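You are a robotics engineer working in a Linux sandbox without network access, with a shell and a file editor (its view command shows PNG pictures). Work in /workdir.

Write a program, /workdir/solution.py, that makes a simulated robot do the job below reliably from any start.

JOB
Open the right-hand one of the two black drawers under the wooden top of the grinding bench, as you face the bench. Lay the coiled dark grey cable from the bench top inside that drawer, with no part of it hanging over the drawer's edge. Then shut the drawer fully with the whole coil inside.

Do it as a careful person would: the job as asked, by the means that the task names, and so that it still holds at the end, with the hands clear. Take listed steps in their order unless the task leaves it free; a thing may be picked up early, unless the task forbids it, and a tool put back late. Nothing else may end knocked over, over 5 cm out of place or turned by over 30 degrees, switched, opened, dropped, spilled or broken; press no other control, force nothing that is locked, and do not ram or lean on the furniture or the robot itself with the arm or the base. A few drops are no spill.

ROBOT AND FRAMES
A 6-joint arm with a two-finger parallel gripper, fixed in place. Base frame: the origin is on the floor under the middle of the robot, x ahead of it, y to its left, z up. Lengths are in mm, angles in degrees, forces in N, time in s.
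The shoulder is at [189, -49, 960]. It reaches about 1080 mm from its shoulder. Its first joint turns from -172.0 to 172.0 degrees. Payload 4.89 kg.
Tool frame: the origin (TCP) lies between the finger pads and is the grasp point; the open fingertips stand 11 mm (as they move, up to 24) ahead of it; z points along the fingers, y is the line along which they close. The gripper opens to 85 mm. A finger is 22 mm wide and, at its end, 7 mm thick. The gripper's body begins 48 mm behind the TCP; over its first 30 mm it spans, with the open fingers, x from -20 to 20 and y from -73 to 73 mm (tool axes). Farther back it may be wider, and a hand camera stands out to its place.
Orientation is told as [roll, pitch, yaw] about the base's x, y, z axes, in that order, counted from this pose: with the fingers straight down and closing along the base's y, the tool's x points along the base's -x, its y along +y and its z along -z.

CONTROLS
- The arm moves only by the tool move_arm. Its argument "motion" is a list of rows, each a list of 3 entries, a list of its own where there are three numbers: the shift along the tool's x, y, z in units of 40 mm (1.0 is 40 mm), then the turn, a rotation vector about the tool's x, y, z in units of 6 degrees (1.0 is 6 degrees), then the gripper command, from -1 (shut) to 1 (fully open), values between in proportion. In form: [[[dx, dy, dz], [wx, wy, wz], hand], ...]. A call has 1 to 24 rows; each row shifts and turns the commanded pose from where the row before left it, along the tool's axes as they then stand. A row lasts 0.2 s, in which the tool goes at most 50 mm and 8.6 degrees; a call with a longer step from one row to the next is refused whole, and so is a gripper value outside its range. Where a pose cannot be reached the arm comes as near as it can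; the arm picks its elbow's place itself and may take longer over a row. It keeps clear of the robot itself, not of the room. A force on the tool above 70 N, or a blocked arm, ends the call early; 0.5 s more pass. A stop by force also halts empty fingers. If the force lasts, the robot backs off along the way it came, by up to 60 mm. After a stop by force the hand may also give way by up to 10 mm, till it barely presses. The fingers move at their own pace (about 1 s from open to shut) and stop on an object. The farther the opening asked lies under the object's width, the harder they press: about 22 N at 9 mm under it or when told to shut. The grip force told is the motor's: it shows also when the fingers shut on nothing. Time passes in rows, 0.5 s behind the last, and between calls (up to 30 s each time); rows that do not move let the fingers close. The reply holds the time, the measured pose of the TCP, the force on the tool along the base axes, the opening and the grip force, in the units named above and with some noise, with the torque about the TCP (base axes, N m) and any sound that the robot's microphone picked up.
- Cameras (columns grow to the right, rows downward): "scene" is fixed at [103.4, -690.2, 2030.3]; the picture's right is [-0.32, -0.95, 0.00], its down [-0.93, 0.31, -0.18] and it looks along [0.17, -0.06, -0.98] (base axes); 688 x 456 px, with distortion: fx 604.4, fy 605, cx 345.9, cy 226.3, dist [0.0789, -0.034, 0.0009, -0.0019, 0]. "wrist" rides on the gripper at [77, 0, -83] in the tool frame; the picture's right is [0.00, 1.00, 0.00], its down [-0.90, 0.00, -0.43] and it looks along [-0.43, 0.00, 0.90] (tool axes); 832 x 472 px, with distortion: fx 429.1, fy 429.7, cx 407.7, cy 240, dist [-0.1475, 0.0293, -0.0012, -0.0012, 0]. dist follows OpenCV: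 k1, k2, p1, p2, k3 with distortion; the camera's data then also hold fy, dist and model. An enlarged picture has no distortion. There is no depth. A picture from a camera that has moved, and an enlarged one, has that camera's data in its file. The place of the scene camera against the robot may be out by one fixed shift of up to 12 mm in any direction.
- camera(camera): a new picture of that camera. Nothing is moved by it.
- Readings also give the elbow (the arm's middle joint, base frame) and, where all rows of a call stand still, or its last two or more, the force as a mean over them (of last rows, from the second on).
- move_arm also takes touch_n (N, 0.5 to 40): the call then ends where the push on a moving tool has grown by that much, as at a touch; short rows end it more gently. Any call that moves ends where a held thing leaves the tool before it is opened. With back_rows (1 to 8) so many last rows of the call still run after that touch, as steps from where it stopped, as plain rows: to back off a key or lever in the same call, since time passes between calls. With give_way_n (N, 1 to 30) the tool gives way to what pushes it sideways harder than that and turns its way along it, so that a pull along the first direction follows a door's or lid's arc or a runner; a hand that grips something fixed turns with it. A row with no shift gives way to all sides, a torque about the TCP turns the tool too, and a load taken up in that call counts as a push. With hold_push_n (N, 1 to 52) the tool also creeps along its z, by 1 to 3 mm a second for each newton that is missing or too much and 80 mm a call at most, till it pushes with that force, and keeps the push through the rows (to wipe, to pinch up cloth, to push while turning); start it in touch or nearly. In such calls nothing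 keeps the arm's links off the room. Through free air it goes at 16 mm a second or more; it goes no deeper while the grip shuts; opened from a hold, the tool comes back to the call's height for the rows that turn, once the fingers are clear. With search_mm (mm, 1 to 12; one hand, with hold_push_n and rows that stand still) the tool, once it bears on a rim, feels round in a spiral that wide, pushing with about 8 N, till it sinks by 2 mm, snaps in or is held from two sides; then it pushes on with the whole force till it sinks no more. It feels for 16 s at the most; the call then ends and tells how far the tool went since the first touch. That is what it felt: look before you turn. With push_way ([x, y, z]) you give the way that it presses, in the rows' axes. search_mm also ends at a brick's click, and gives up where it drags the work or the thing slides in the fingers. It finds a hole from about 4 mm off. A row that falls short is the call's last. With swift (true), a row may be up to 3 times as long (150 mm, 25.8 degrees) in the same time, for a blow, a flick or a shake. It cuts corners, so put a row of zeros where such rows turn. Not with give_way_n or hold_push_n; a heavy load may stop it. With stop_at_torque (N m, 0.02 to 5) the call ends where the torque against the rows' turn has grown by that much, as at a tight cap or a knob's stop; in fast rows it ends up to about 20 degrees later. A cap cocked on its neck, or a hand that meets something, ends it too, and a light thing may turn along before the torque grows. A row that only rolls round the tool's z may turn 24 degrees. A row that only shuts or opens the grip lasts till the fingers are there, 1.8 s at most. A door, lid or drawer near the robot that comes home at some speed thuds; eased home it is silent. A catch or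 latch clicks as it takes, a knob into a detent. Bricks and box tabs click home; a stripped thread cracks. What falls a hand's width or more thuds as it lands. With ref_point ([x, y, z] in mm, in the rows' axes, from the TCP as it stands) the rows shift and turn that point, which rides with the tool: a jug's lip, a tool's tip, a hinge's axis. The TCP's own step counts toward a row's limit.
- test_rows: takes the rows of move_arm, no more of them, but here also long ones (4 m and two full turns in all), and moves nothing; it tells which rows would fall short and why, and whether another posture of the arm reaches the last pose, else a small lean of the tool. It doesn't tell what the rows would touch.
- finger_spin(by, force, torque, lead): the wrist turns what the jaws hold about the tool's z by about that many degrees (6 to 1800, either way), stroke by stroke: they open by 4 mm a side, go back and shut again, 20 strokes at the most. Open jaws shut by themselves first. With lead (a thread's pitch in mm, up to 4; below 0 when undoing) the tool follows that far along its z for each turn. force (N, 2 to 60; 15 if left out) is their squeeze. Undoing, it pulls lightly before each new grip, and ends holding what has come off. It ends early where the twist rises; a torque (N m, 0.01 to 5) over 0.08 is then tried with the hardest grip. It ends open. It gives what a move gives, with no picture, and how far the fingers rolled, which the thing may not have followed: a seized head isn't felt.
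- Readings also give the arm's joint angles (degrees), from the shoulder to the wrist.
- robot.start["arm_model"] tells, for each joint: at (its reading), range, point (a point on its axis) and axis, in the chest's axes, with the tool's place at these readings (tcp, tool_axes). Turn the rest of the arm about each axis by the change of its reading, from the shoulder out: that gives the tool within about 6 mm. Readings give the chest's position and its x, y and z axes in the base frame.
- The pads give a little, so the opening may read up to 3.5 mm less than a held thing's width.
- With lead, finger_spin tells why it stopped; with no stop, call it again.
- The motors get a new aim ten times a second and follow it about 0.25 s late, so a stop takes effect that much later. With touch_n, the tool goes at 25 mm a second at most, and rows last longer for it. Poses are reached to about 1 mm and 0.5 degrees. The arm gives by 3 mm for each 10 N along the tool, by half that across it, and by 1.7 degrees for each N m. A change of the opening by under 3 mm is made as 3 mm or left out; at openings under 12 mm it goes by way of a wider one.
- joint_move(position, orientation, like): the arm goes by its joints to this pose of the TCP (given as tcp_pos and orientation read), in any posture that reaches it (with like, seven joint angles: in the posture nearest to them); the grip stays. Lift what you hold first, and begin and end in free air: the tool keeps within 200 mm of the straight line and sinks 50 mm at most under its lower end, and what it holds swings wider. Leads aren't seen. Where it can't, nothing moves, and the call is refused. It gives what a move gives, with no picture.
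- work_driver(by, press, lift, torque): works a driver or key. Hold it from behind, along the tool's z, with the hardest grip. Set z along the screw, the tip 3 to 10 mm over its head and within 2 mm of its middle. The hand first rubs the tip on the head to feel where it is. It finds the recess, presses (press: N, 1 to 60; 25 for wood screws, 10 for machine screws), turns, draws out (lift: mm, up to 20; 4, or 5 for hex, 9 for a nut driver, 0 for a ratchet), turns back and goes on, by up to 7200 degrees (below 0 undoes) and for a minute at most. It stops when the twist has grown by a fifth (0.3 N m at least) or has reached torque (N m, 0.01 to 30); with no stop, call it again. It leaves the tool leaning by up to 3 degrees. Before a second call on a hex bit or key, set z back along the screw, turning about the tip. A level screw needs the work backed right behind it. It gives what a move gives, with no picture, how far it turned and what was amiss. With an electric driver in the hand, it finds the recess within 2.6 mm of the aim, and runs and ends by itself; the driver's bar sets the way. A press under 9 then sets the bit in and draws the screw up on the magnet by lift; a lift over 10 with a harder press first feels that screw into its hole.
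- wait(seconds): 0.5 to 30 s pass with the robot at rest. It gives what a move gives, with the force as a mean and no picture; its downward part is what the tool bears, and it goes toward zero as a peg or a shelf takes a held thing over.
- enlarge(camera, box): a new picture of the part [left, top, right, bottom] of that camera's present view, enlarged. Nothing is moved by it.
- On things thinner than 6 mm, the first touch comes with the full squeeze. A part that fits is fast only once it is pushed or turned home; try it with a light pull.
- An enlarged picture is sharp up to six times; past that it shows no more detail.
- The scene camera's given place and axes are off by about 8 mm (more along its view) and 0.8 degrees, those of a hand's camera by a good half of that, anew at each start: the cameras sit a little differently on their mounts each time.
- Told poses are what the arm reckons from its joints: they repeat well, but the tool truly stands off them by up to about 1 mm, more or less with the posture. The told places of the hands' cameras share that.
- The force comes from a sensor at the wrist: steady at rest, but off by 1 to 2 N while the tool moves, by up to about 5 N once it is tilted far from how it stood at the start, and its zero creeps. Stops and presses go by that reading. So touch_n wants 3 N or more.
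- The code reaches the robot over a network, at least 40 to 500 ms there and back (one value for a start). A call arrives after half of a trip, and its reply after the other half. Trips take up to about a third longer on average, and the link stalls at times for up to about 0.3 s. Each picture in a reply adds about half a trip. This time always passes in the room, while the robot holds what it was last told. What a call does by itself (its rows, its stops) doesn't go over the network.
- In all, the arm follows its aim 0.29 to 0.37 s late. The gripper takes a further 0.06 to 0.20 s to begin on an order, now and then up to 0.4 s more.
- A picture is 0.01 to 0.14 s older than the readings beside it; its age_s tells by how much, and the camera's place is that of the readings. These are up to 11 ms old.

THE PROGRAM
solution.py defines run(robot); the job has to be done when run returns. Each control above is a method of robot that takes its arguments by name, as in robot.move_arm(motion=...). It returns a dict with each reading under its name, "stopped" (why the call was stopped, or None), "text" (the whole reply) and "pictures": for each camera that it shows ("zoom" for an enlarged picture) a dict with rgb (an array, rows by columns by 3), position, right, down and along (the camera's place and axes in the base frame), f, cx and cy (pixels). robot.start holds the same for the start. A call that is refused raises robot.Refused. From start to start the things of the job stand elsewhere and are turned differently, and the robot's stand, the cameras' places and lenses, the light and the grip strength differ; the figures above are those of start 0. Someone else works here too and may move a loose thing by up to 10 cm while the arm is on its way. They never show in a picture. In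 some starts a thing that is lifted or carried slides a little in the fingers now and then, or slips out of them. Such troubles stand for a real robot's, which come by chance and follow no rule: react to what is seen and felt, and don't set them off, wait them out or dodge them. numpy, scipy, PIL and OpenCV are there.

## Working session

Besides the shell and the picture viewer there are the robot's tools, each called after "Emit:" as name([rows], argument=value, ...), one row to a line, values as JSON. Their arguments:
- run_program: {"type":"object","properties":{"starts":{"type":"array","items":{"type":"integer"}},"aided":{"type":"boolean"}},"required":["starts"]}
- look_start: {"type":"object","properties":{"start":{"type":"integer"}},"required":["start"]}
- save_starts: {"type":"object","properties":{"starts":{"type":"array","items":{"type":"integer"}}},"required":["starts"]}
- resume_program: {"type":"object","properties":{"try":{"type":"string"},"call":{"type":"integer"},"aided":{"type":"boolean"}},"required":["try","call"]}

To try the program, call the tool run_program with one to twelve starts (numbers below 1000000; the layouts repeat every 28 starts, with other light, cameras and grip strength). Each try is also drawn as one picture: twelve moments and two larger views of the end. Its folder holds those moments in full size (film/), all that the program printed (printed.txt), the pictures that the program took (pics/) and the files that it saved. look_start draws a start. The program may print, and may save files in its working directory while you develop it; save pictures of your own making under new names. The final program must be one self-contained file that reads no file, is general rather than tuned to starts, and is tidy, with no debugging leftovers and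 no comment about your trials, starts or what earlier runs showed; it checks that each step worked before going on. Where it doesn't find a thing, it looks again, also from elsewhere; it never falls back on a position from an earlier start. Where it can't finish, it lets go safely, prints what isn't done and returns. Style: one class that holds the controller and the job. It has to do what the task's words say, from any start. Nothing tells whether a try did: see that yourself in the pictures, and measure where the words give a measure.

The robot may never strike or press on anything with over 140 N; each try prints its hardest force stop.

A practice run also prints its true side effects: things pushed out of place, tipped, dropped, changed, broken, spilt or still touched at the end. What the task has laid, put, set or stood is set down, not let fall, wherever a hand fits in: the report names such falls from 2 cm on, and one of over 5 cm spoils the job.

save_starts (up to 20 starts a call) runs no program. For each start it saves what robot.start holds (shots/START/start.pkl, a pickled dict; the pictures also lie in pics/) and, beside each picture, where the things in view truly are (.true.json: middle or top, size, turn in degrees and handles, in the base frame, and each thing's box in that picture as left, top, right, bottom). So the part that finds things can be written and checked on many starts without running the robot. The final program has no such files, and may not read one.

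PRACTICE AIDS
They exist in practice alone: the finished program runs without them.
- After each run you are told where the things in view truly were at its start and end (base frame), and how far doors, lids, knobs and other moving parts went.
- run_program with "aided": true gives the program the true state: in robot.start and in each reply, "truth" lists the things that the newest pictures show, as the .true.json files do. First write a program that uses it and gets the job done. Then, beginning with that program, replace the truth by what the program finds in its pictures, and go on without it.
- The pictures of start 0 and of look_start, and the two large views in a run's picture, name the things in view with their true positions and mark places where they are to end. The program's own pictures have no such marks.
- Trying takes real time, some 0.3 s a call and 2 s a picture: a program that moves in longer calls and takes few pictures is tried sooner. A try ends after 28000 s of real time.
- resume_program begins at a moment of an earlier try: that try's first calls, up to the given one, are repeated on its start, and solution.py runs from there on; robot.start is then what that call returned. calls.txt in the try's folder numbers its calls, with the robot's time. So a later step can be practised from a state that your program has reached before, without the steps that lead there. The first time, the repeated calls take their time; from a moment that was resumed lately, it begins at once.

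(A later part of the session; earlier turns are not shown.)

View /workdir/viz/sc0.png

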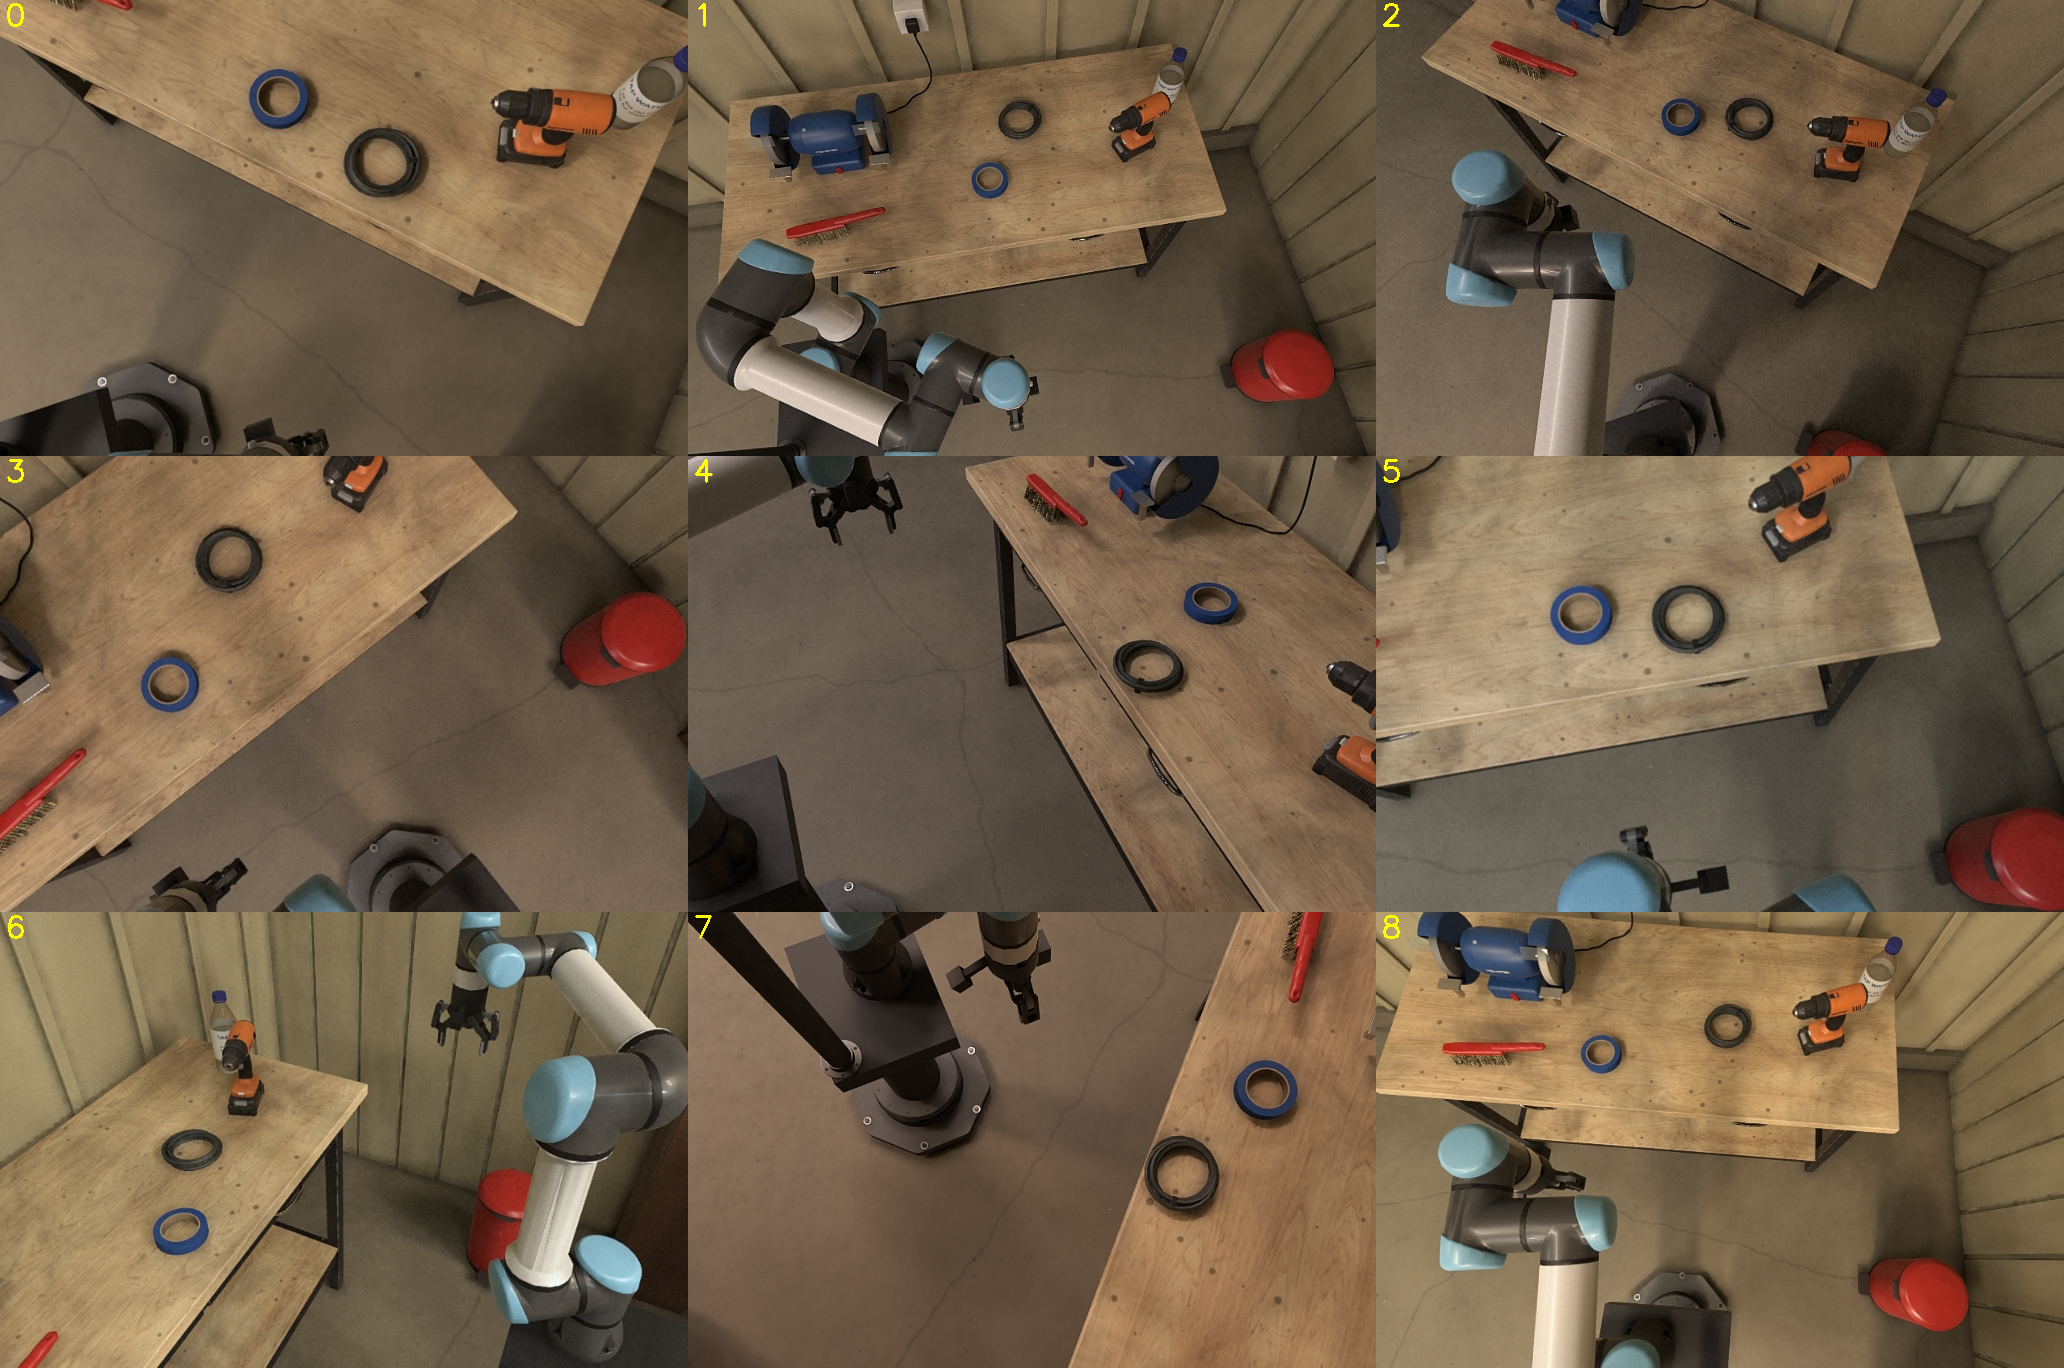

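View /workdir/viz/sc9.png

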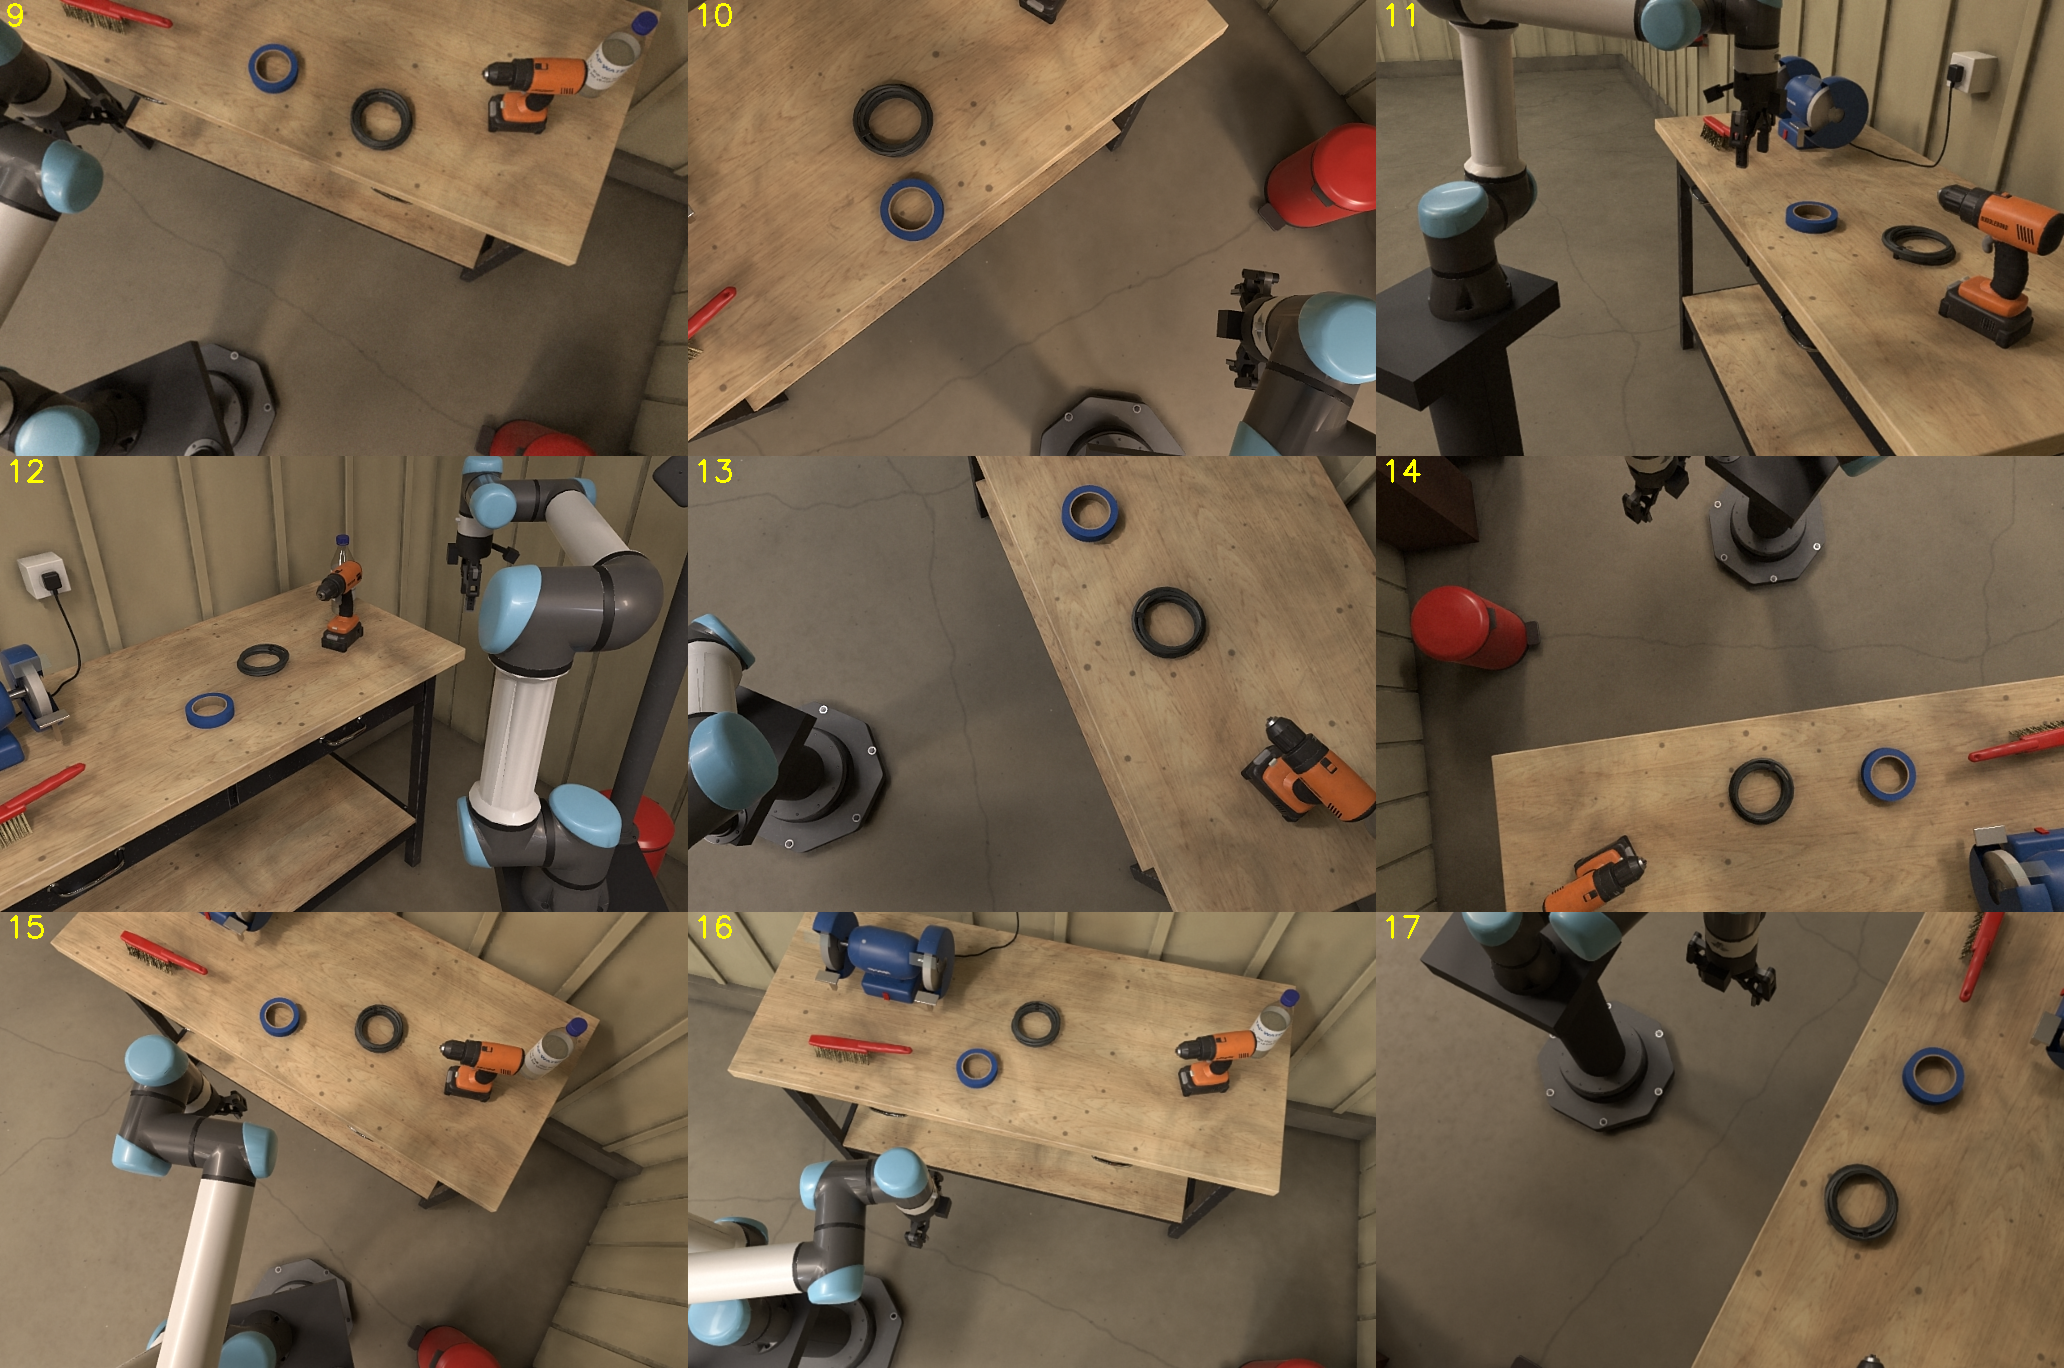

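View /workdir/viz/sc27.png

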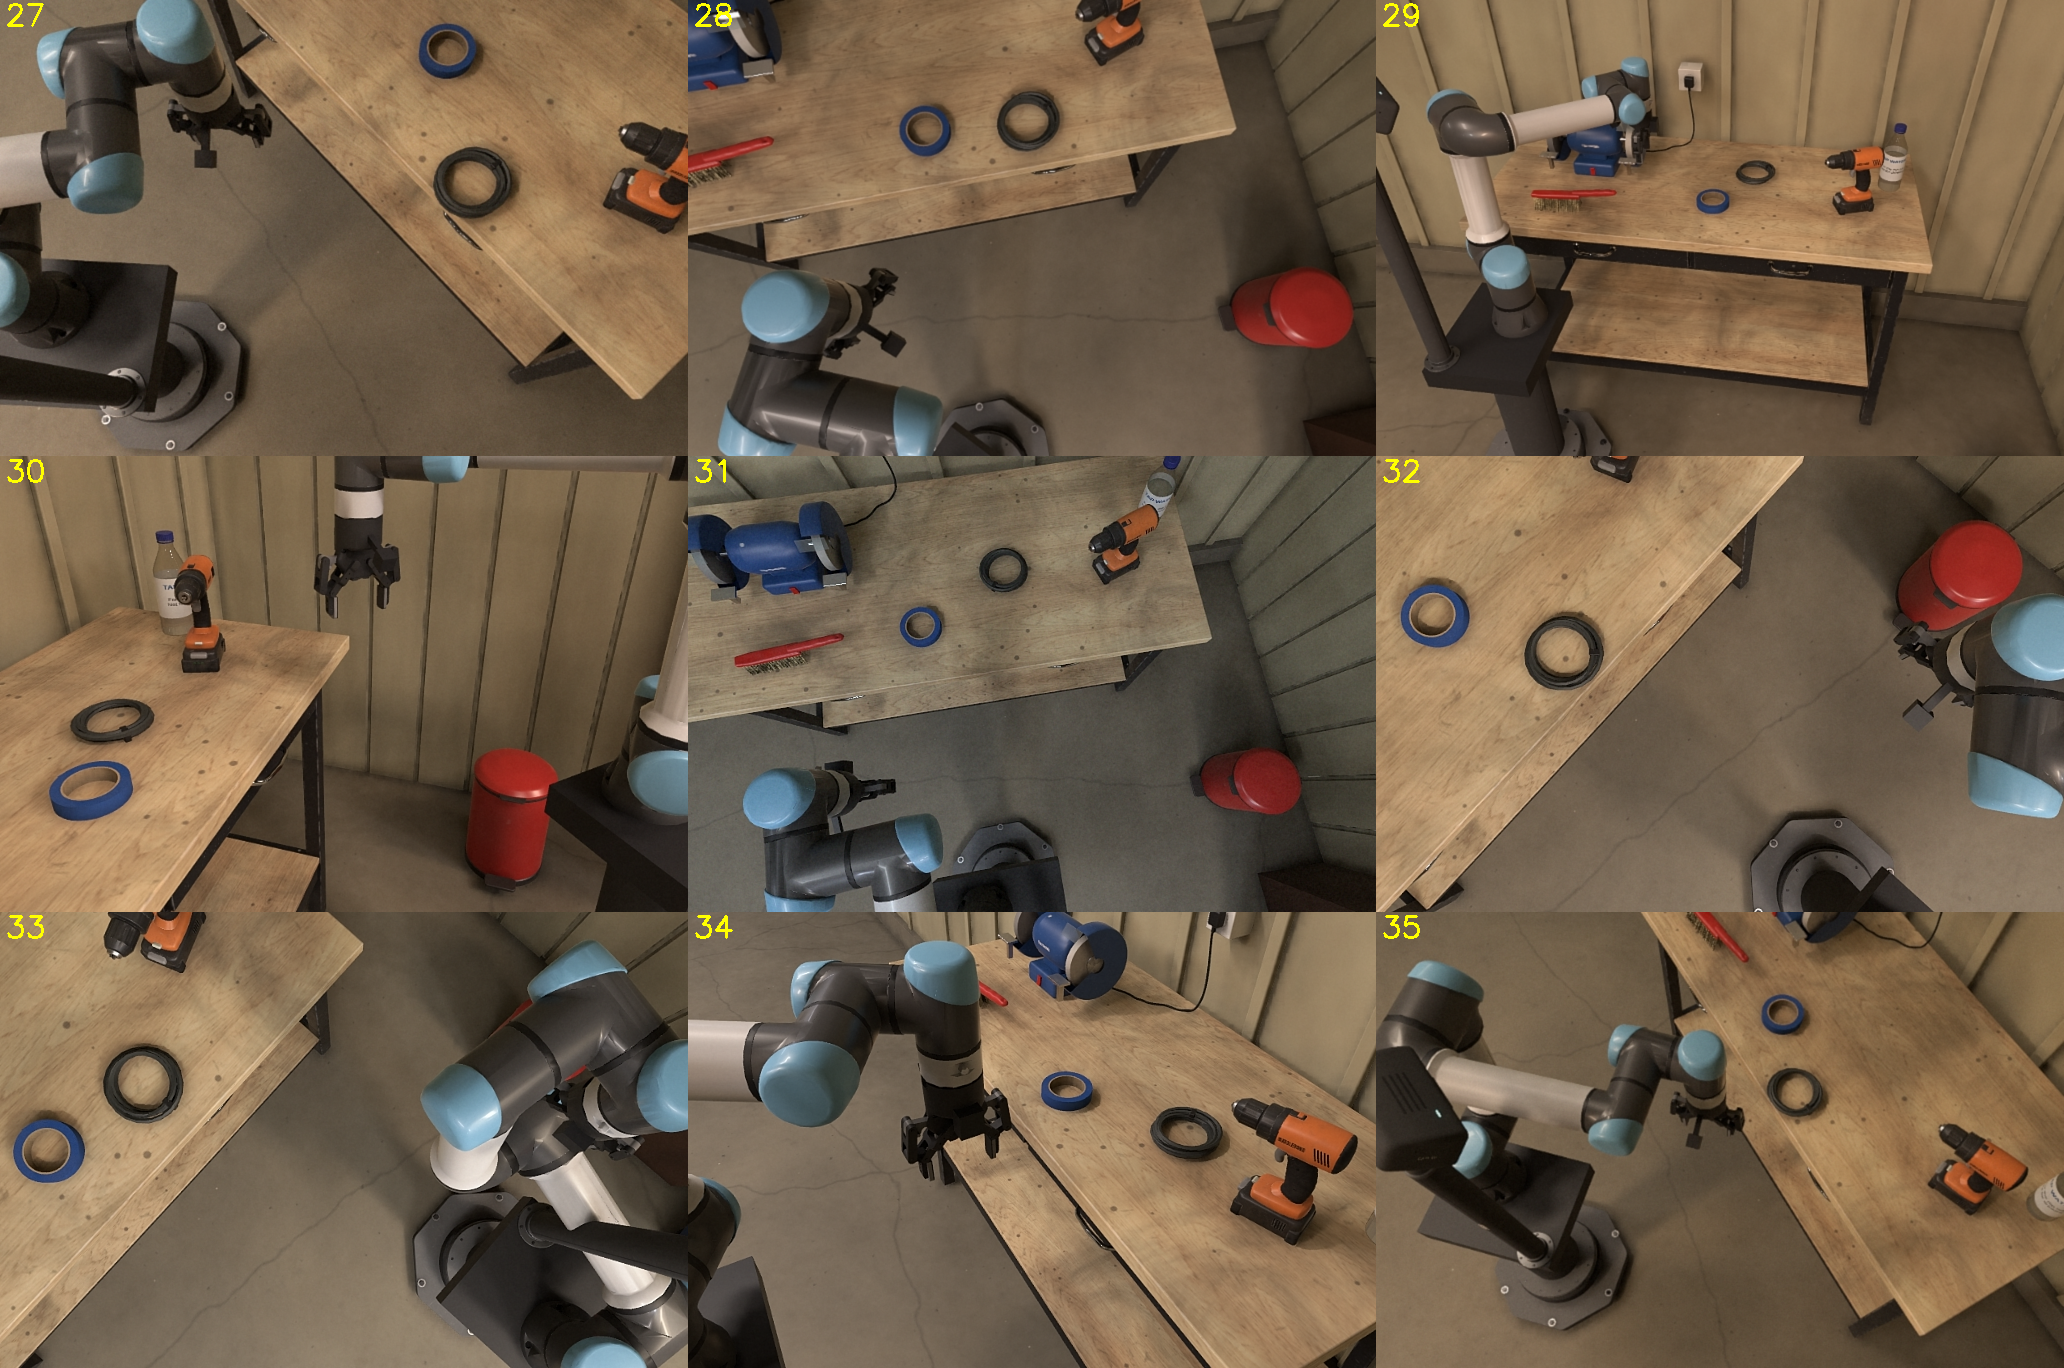

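View /workdir/viz/wr0.png

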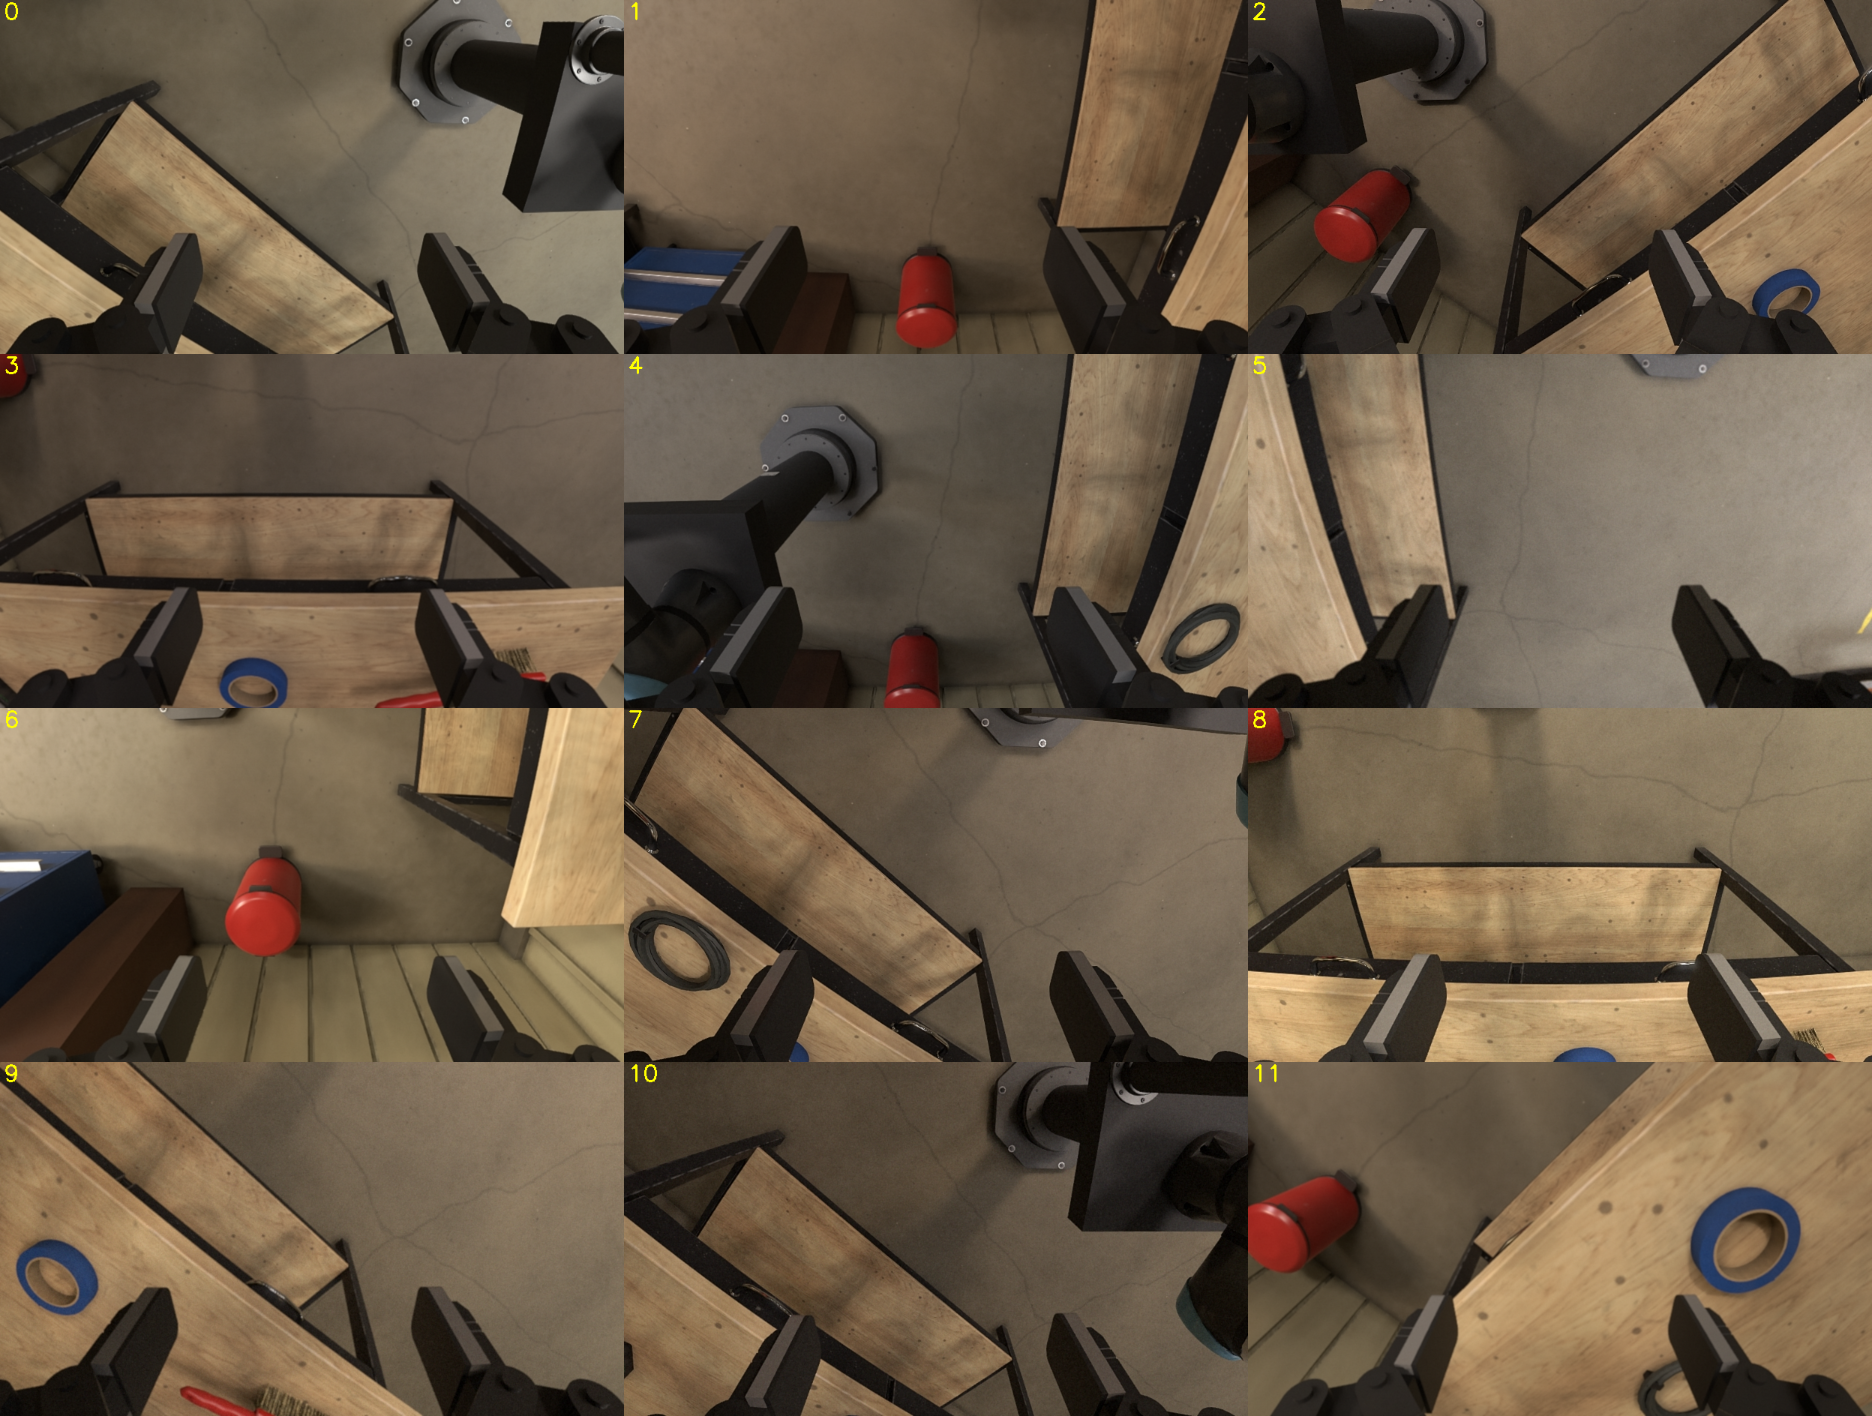

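```bash
cd /workdir; cat shots/29/pics/000_scene.true.json; echo; cat shots/25/pics/000_scene.true.json; echo; cat shots/11/pics/000_scene.true.json;  python3 -c "
import numpy,scipy,cv2,PIL;print(numpy.__version__,scipy.__version__,cv2.__version__,PIL.__version__)
import matplotlib"
```

```text
{"time_s": 0.0, "things": [{"name": "right grinding bench drawer", "centre": [829.0, 488.0, 778.0], "handles": [[829.0, 306.0, 798.0]], "moves": "slides", "axis": [0.0, -1.0, 0.0], "now": 0.0, "shut_open": [0.0, 415.0], "box": [318, 252, 515, 288]}, {"name": "coiled grey lead", "centre": [675.0, 710.0, 911.0], "size": [154.0, 154.0, 28.0], "yaw": 40.0, "tilt": 0, "foot_top_z": [897.0, 925.0], "box": [360, 160, 399, 184]}, {"name": "masking tape", "centre": [550.0, 505.0, 912.0], "size": [112.0, 112.0, 25.0], "yaw": 180.0, "tilt": 0, "foot_top_z": [900.0, 925.0], "box": [320, 189, 353, 214]}, {"name": "hand brush", "centre": [100.0, 420.0, 939.0], "size": [284.0, 36.0, 78.0], "yaw": -175.0, "tilt": 0, "foot_top_z": [900.0, 978.0], "handles": [[184.0, 427.0, 963.0]], "box": [155, 189, 241, 200]}, {"name": "bench grinder switch", "centre": [100.0, 604.0, 928.0], "handles": [[100.0, 602.0, 919.0]], "moves": "turns", "axis": [1.0, 0.0, 0.0], "pivot": [100.0, 606.0, 928.0], "now": -7.0, "shut_open": [-7.0, 7.0], "box": [214, 167, 220, 175]}, {"name": "bench grinder wheels", "centre": [100.0, 680.0, 1025.0], "moves": "turns", "axis": [1.0, 0.0, 0.0], "pivot": [100.0, 680.0, 1025.0], "now": 0.0, "shut_open": [0.0, 180.0], "box": [170, 124, 266, 158]}, {"name": "left grinding bench drawer", "centre": [171.0, 488.0, 778.0], "handles": [[171.0, 306.0, 798.0]], "moves": "slides", "axis": [0.0, -1.0, 0.0], "now": 0.0, "shut_open": [0.0, 415.0], "box": [136, 235, 314, 269]}]}
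{"time_s": 0.0, "things": [{"name": "right grinding bench drawer", "centre": [879.0, 638.0, 778.0], "handles": [[879.0, 456.0, 798.0]], "moves": "slides", "axis": [0.0, -1.0, 0.0], "now": 0.0, "shut_open": [0.0, 415.0], "box": [340, 259, 536, 293]}, {"name": "coiled grey lead", "centre": [610.0, 789.0, 911.0], "size": [154.0, 154.0, 28.0], "yaw": -131.0, "tilt": 0, "foot_top_z": [897.0, 925.0], "box": [344, 169, 385, 196]}, {"name": "hand brush", "centre": [150.0, 570.0, 939.0], "size": [284.0, 36.0, 78.0], "yaw": -175.0, "tilt": 0, "foot_top_z": [900.0, 978.0], "handles": [[234.0, 577.0, 963.0]], "box": [176, 195, 263, 204]}, {"name": "masking tape", "centre": [495.0, 600.0, 912.0], "size": [112.0, 112.0, 25.0], "yaw": 180.0, "tilt": 0, "foot_top_z": [900.0, 925.0], "box": [308, 200, 342, 227]}, {"name": "bench grinder switch", "centre": [150.0, 755.0, 928.0], "handles": [[150.0, 752.0, 919.0]], "moves": "turns", "axis": [1.0, 0.0, 0.0], "pivot": [150.0, 756.0, 928.0], "now": -7.0, "shut_open": [-7.0, 7.0], "box": [233, 169, 239, 176]}]}
{"time_s": 0.0, "things": [{"name": "right grinding bench drawer", "centre": [790.0, 325.0, 778.0], "handles": [[661.0, 196.0, 798.0]], "moves": "slides", "axis": [-0.71, -0.71, 0.0], "now": 0.0, "shut_open": [0.0, 415.0], "box": [373, 258, 522, 459]}, {"name": "coiled grey lead", "centre": [834.0, 443.0, 911.0], "size": [154.0, 154.0, 28.0], "yaw": -117.0, "tilt": 0, "foot_top_z": [897.0, 925.0], "box": [505, 225, 580, 266]}, {"name": "masking tape", "centre": [603.0, 457.0, 912.0], "size": [112.0, 112.0, 25.0], "yaw": 135.0, "tilt": 0, "foot_top_z": [900.0, 925.0], "box": [410, 201, 462, 234]}, {"name": "cordless drill", "centre": [959.0, 246.0, 1011.0], "size": [186.0, 75.0, 222.0], "yaw": 155.0, "tilt": 0, "foot_top_z": [900.0, 1122.0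], "handles": [[994.0, 229.0, 1006.0]], "box": [561, 184, 692, 350]}]}2.3.5 1.16.1 4.12.0 12.3.0Traceback (most recent call last):
  File "<string>", line 3, in <module>
    import matplotlib
ModuleNotFoundError: No module named 'matplotlib'
```

```bash
cd /workdir; cat > lib.py <<'E'
import numpy as np, pickle
from scipy.spatial.transform import Rotation as Rot
R0=np.diag([-1.,1,-1]); UP=np.array([0,0,1.])
def rot_of(o): return Rot.from_euler('xyz',o,degrees=True).as_matrix()@R0
def ori_of(R): return Rot.from_matrix(R@R0.T).as_euler('xyz',degrees=True)
class Dev:
    def __init__(s,robot):
        s.robot=robot; s.last=robot.start; s.hand=1.0; s.n=0
    def pose(s): return np.array(s.last['tcp_pos']),rot_of(s.last['orientation'])
    def note(s,tag,r):
        s.last=r
        print(tag,'t',r['time_s'],r['tcp_pos'],r['orientation'],'F',r['ft_force'],'M',r['moment'],'op',r['opening'],r['grasp_force'],'q',r['joint angles'],'stop',r['stopped'],list(r.get('pictures',{})))
        return r
    def rows(s,p1,R1,step=40,turn=7,hand=None):
        p0,Ra=s.pose()
        if hand is not None: s.hand=hand
        rv=Rot.from_matrix(Ra.T@R1).as_rotvec()
        n=max(1,int(np.ceil(max(np.linalg.norm(p1-p0)/step,np.degrees(np.linalg.norm(rv))/turn))))
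        rows=[]
        for i in range(n):
            Ri=Ra@Rot.from_rotvec(rv*i/n).as_matrix()
            rows.append([(Ri.T@(p1-p0)/n/40).tolist(),(np.degrees(rv)/n/6).tolist(),s.hand])
        return rows
    def go(s,p1,R1=None,step=40,turn=7,hand=None,**k):
        if R1 is None: R1=s.pose()[1]
        rows=s.rows(np.array(p1,float),R1,step,turn,hand)
        for i in range(0,len(rows),24):
            r=s.note('go',s.robot.move_arm(motion=rows[i:i+24],**k))
            if r['stopped']: print(r['text']);break
        return r
    def grip(s,h):
        s.hand=h
        return s.note('grip',s.robot.move_arm(motion=[[[0,0,0],[0,0,0],h]]))
    def snap(s,cam='wrist'):
        r=s.robot.camera(camera=cam)
        pickle.dump(r,open(f'snap{s.n:02d}.pkl','wb')); s.n+=1
        return r
E
cat lib.py > solution.py; cat >> solution.py <<'E'
def run(robot):
    d=Dev(robot)
    T={t['name']:t for t in robot.start['truth']} if isinstance(robot.start['truth'],list) else None
    print(robot.start['truth'])
    dr=T['right grinding bench drawer'];h=np.array(dr['handles'][0]);out=np.array(dr['axis']);out/=np.linalg.norm(out)
    rt=np.cross(UP,out)
    c=np.array(T['coiled grey lead']['centre'])
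    def tool(tilt,roll=0):
        z=-UP*np.cos(np.radians(tilt))-out*np.sin(np.radians(tilt)); y=-rt; x=np.cross(y,z)
        return np.c_[x,y,z]@Rot.from_euler('z',roll,degrees=True).as_matrix()
    r=d.go(c+UP*200+out*50,tool(0)); print(r['text']); print(r.keys())
    r=d.snap(); print(r['text']); print(r.keys())
    d.go(c+UP*80+out*20,tool(0)); d.snap()
    d.go(h+UP*250+out*200,tool(0)); d.snap()
    d.go(h+UP*80+out*200,tool(20)); d.snap()
    d.go(h+UP*0+out*120,tool(30)); d.snap()
    d.go(h+UP*-30+out*100,tool(50)); d.snap()
    r=robot.enlarge(camera='wrist',box=[250,100,570,300]); print(r['text'],{k:v for k,v in r['pictures']['zoom'].items() if k!='rgb'})
    d.snap('scene')
    print(robot.test_rows(motion=d.rows(h+out*50,tool(90,90),200,45)))
E
```

```text
(no output)
```

Emit:
run_program(starts=[3], aided=true)

```text
start 3: the program ran to its end; ended at 13 s after 15 calls; force stops 0; side effects: none; picture: runs/004_start3/film.png
truly, at the start (base frame, mm): right grinding bench drawer middle [888.0, -329.0, 778.0], slid to 0.0 (shut 0.0, open 415.0); coiled grey lead middle [992.0, -191.0, 911.0], turned 143.0 degrees
truly, at the end (base frame, mm): right grinding bench drawer middle [888.0, -329.0, 778.0], slid to 0.0 (shut 0.0, open 415.0); coiled grey lead middle [992.0, -191.0, 911.0], turned 143.0 degrees
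truly, parts that move: right grinding bench drawer slides from 0 (shut) to 415 (open) mm: 0 at the start, 0 to 0 on the way, 0 at the end
6, 90.1, -19.1] stop None []
time_s: 3.5
tcp_pos: [871.0, -139.2, 1121.6]
orientation: [-0.2, -0.2, 0.0]
ft_force: [0.2, 0.5, 0.2]
moment: [-0.07, 0.03, 0.01]
opening: 85.2
grasp_force: 0.0
joint angles: [-19.1, 59.6, 0.0, 1.7, 61.6, 90.1, -19.1]
elbow: [409.1, -113.0, 1175.0]
out of reach, approached as far as the arm can: row 13 (row 13: joint 3 at its end (1 is at the shoulder); short by 11.0 mm and 0.0 degrees)
joints allow a turn about the tool's z of: [190.0, -150.0]
chest position: [-0.0, 0.0, 960.0]
chest axes: [[1.0, -0.0001, 0.0], [0.0001, 1.0, 0.0], [0.0, 0.0, 1.0]]
dict_keys(['stopped', 'text', 'time_s', 'tcp_pos', 'orientation', 'ft_force', 'moment', 'opening', 'grasp_force', 'joint angles', 'elbow', 'out of reach, approached as far as the arm can', "joints allow a turn about the tool's z of", 'chest position', 'chest axes', 'truth', 'pictures'])
taken
dict_keys(['stopped', 'text', 'taken', 'truth', 'pictures'])
go t 4.6 [877.7, -142.2, 1110.4] [-0.2, -0.4, 0.0] F [-0.1, 0.1, -0.2] M [-0.01, -0.02, 0.01] op 85.2 0.1 q [-19.1, 60.8, 0.0, 1.1, 62.4, 90.0, -19.2] stop None []
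go t 7.7 [505.4, -329.7, 1047.6] [0.3, -0.5, 0.1] F [0.5, 0.1, 0.5] M [0.0, 0.09, 0.01] op 85.2 0.1 q [-50.7, 7.5, 0.0, 96.0, 103.5, 89.4, -50.8] stop None []
go t 9.6 [504.9, -329.2, 878.2] [-0.3, -19.4, 0.3] F [0.5, 0.2, 0.5] M [-0.01, 0.08, -0.03] op 85.2 0.1 q [-57.9, 14.1, 0.0, 122.4, 147.3, 73.8, -56.5] stop None []
go t 11.1 [585.8, -329.0, 797.5] [0.2, -30.0, -0.3] F [-0.4, 0.6, 0.4] M [-0.07, -0.03, -0.07] op 85.2 0.2 q [-54.0, 31.9, 0.0, 119.9, 170.5, 66.2, -49.7] stop None []
go t 12.5 [606.8, -329.9, 768.8] [-0.3, -50.0, 0.0] F [-0.4, 0.8, 1.7] M [-0.04, 0.15, -0.12] op 85.2 0.1 q [-58.2, 46.1, 0.0, 122.2, 200.7, 49.6, -45.9] stop None []
2.29 times; it has an f, cx and cy of its own {'position': array([ 493.9, -329.7,  762.6]), 'right': array([ 0.0042,  1.    , -0.0012]), 'down': array([2.488e-01, 1.000e-04, 9.685e-01]), 'along': array([ 0.9685, -0.0043, -0.2488]), 'f': 983.0, 'cx': 409.4, 'cy': 332.3, 'age_s': 0.099}
{'stopped': None, 'text': 'every row is in reach', 'every row is in reach': '', 'truth': [{'name': 'right grinding bench drawer', 'centre': [888.0, -329.0, 778.0], 'handles': [[706.0, -329.0, 798.0]], 'moves': 'slides', 'axis': [-1.0, 0.0, 0.0], 'now': 0.0, 'shut_open': [0.0, 415.0]}, {'name': 'coiled grey lead', 'centre': [992.0, -191.0, 911.0], 'size': [154.0, 154.0, 28.0], 'yaw': 143.0, 'tilt': 0, 'foot_top_z': [897.0, 925.0]}], 'pictures': {}}
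```

```bash
cd /workdir; ls runs/004_start3 runs/004_start3/pics; cat runs/004_start3/calls.txt | cut -c1-200; head -c 1500 runs/004_start3/printed.txt; cat > mont.py <<'E'
import sys,cv2,numpy as np
out=sys.argv[1];cols=int(sys.argv[2]);w=int(sys.argv[3]);fs=sys.argv[4:]
ims=[]
for f in fs:
    im=cv2.imread(f);h=int(w*472/832)
    s=min(w/im.shape[1],h/im.shape[0]);im=cv2.resize(im,None,fx=s,fy=s,interpolation=cv2.INTER_AREA if s<1 else cv2.INTER_CUBIC)
    c=np.zeros((h,w,3),np.uint8);c[:min(h,im.shape[0]),:min(w,im.shape[1])]=im[:h,:w]
    cv2.putText(c,f.replace('runs/','').replace('pics/','')[-30:],(3,14),0,.45,(0,255,255),1);ims.append(c)
while len(ims)%cols: ims.append(np.zeros_like(ims[0]))
cv2.imwrite(out,np.vstack([np.hstack(ims[i:i+cols]) for i in range(0,len(ims),cols)]))
E
python3 mont.py viz/a.png 2 832 $(ls runs/004_start3/pics/*.png | tail -n +3)
```

```text
runs/004_start3:
calls.txt
film
film.png
pics
printed.txt
snap00.pkl
snap01.pkl
snap02.pkl
snap03.pkl
snap04.pkl
snap05.pkl
snap06.pkl
solution.py

runs/004_start3/pics:
000_scene.json
000_scene.png
000_wrist.json
000_wrist.png
002_wrist.json
002_wrist.png
004_wrist.json
004_wrist.png
007_wrist.json
007_wrist.png
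009_wrist.json
009_wrist.png
011_wrist.json
011_wrist.png
013_wrist.json
013_wrist.png
014_zoom.json
014_zoom.png
015_scene.json
015_scene.png
1 3.5 s move_arm
2 3.6 s camera
3 4.6 s move_arm
4 4.6 s camera
5 7.7 s move_arm
6 7.8 s camera
7 9.6 s move_arm
8 9.6 s camera
9 11.1 s move_arm
10 11.2 s camera
11 12.5 s move_arm
12 12.6 s camera
13 12.7 s enlarge
14 12.8 s camera
15 12.9 s test_rows
[{'name': 'right grinding bench drawer', 'centre': [888.0, -329.0, 778.0], 'handles': [[706.0, -329.0, 798.0]], 'moves': 'slides', 'axis': [-1.0, 0.0, 0.0], 'now': 0.0, 'shut_open': [0.0, 415.0]}, {'name': 'coiled grey lead', 'centre': [992.0, -191.0, 911.0], 'size': [154.0, 154.0, 28.0], 'yaw': 143.0, 'tilt': 0, 'foot_top_z': [897.0, 925.0]}]
go t 3.5 [871.0, -139.2, 1121.6] [-0.2, -0.2, 0.0] F [0.2, 0.5, 0.2] M [-0.07, 0.03, 0.01] op 85.2 0.0 q [-19.1, 59.6, 0.0, 1.7, 61.6, 90.1, -19.1] stop None []
time_s: 3.5
tcp_pos: [871.0, -139.2, 1121.6]
orientation: [-0.2, -0.2, 0.0]
ft_force: [0.2, 0.5, 0.2]
moment: [-0.07, 0.03, 0.01]
opening: 85.2
grasp_force: 0.0
joint angles: [-19.1, 59.6, 0.0, 1.7, 61.6, 90.1, -19.1]
elbow: [409.1, -113.0, 1175.0]
out of reach, approached as far as the arm can: row 13 (row 13: joint 3 at its end (1 is at the shoulder); short by 11.0 mm and 0.0 degrees)
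joints allow a turn about the tool's z of: [190.0, -150.0]
chest position: [-0.0, 0.0, 960.0]
chest axes: [[1.0, -0.0001, 0.0], [0.0001, 1.0, 0.0], [0.0, 0.0, 1.0]]
dict_keys(['stopped', 'text', 'time_s', 'tcp_pos', 'orientation', 'ft_force', 'moment', 'opening', 'grasp_force', 'joint angles', 'elbow', 'out of reach, approached as far as the arm can', "joints allow a turn about the tool's z of", 'chest position', 'chest axes', 'truth', 'pictures'])
taken
dict_keys(['stopped', 'text', 'taken', 'truth', 'pictures'])
go t 4.6 [877.7, -142.2, 1110.4] [-0.2, -0.4, 0.0] F [-0.1, 0.1, -0.2] M [-0.01, -0
```

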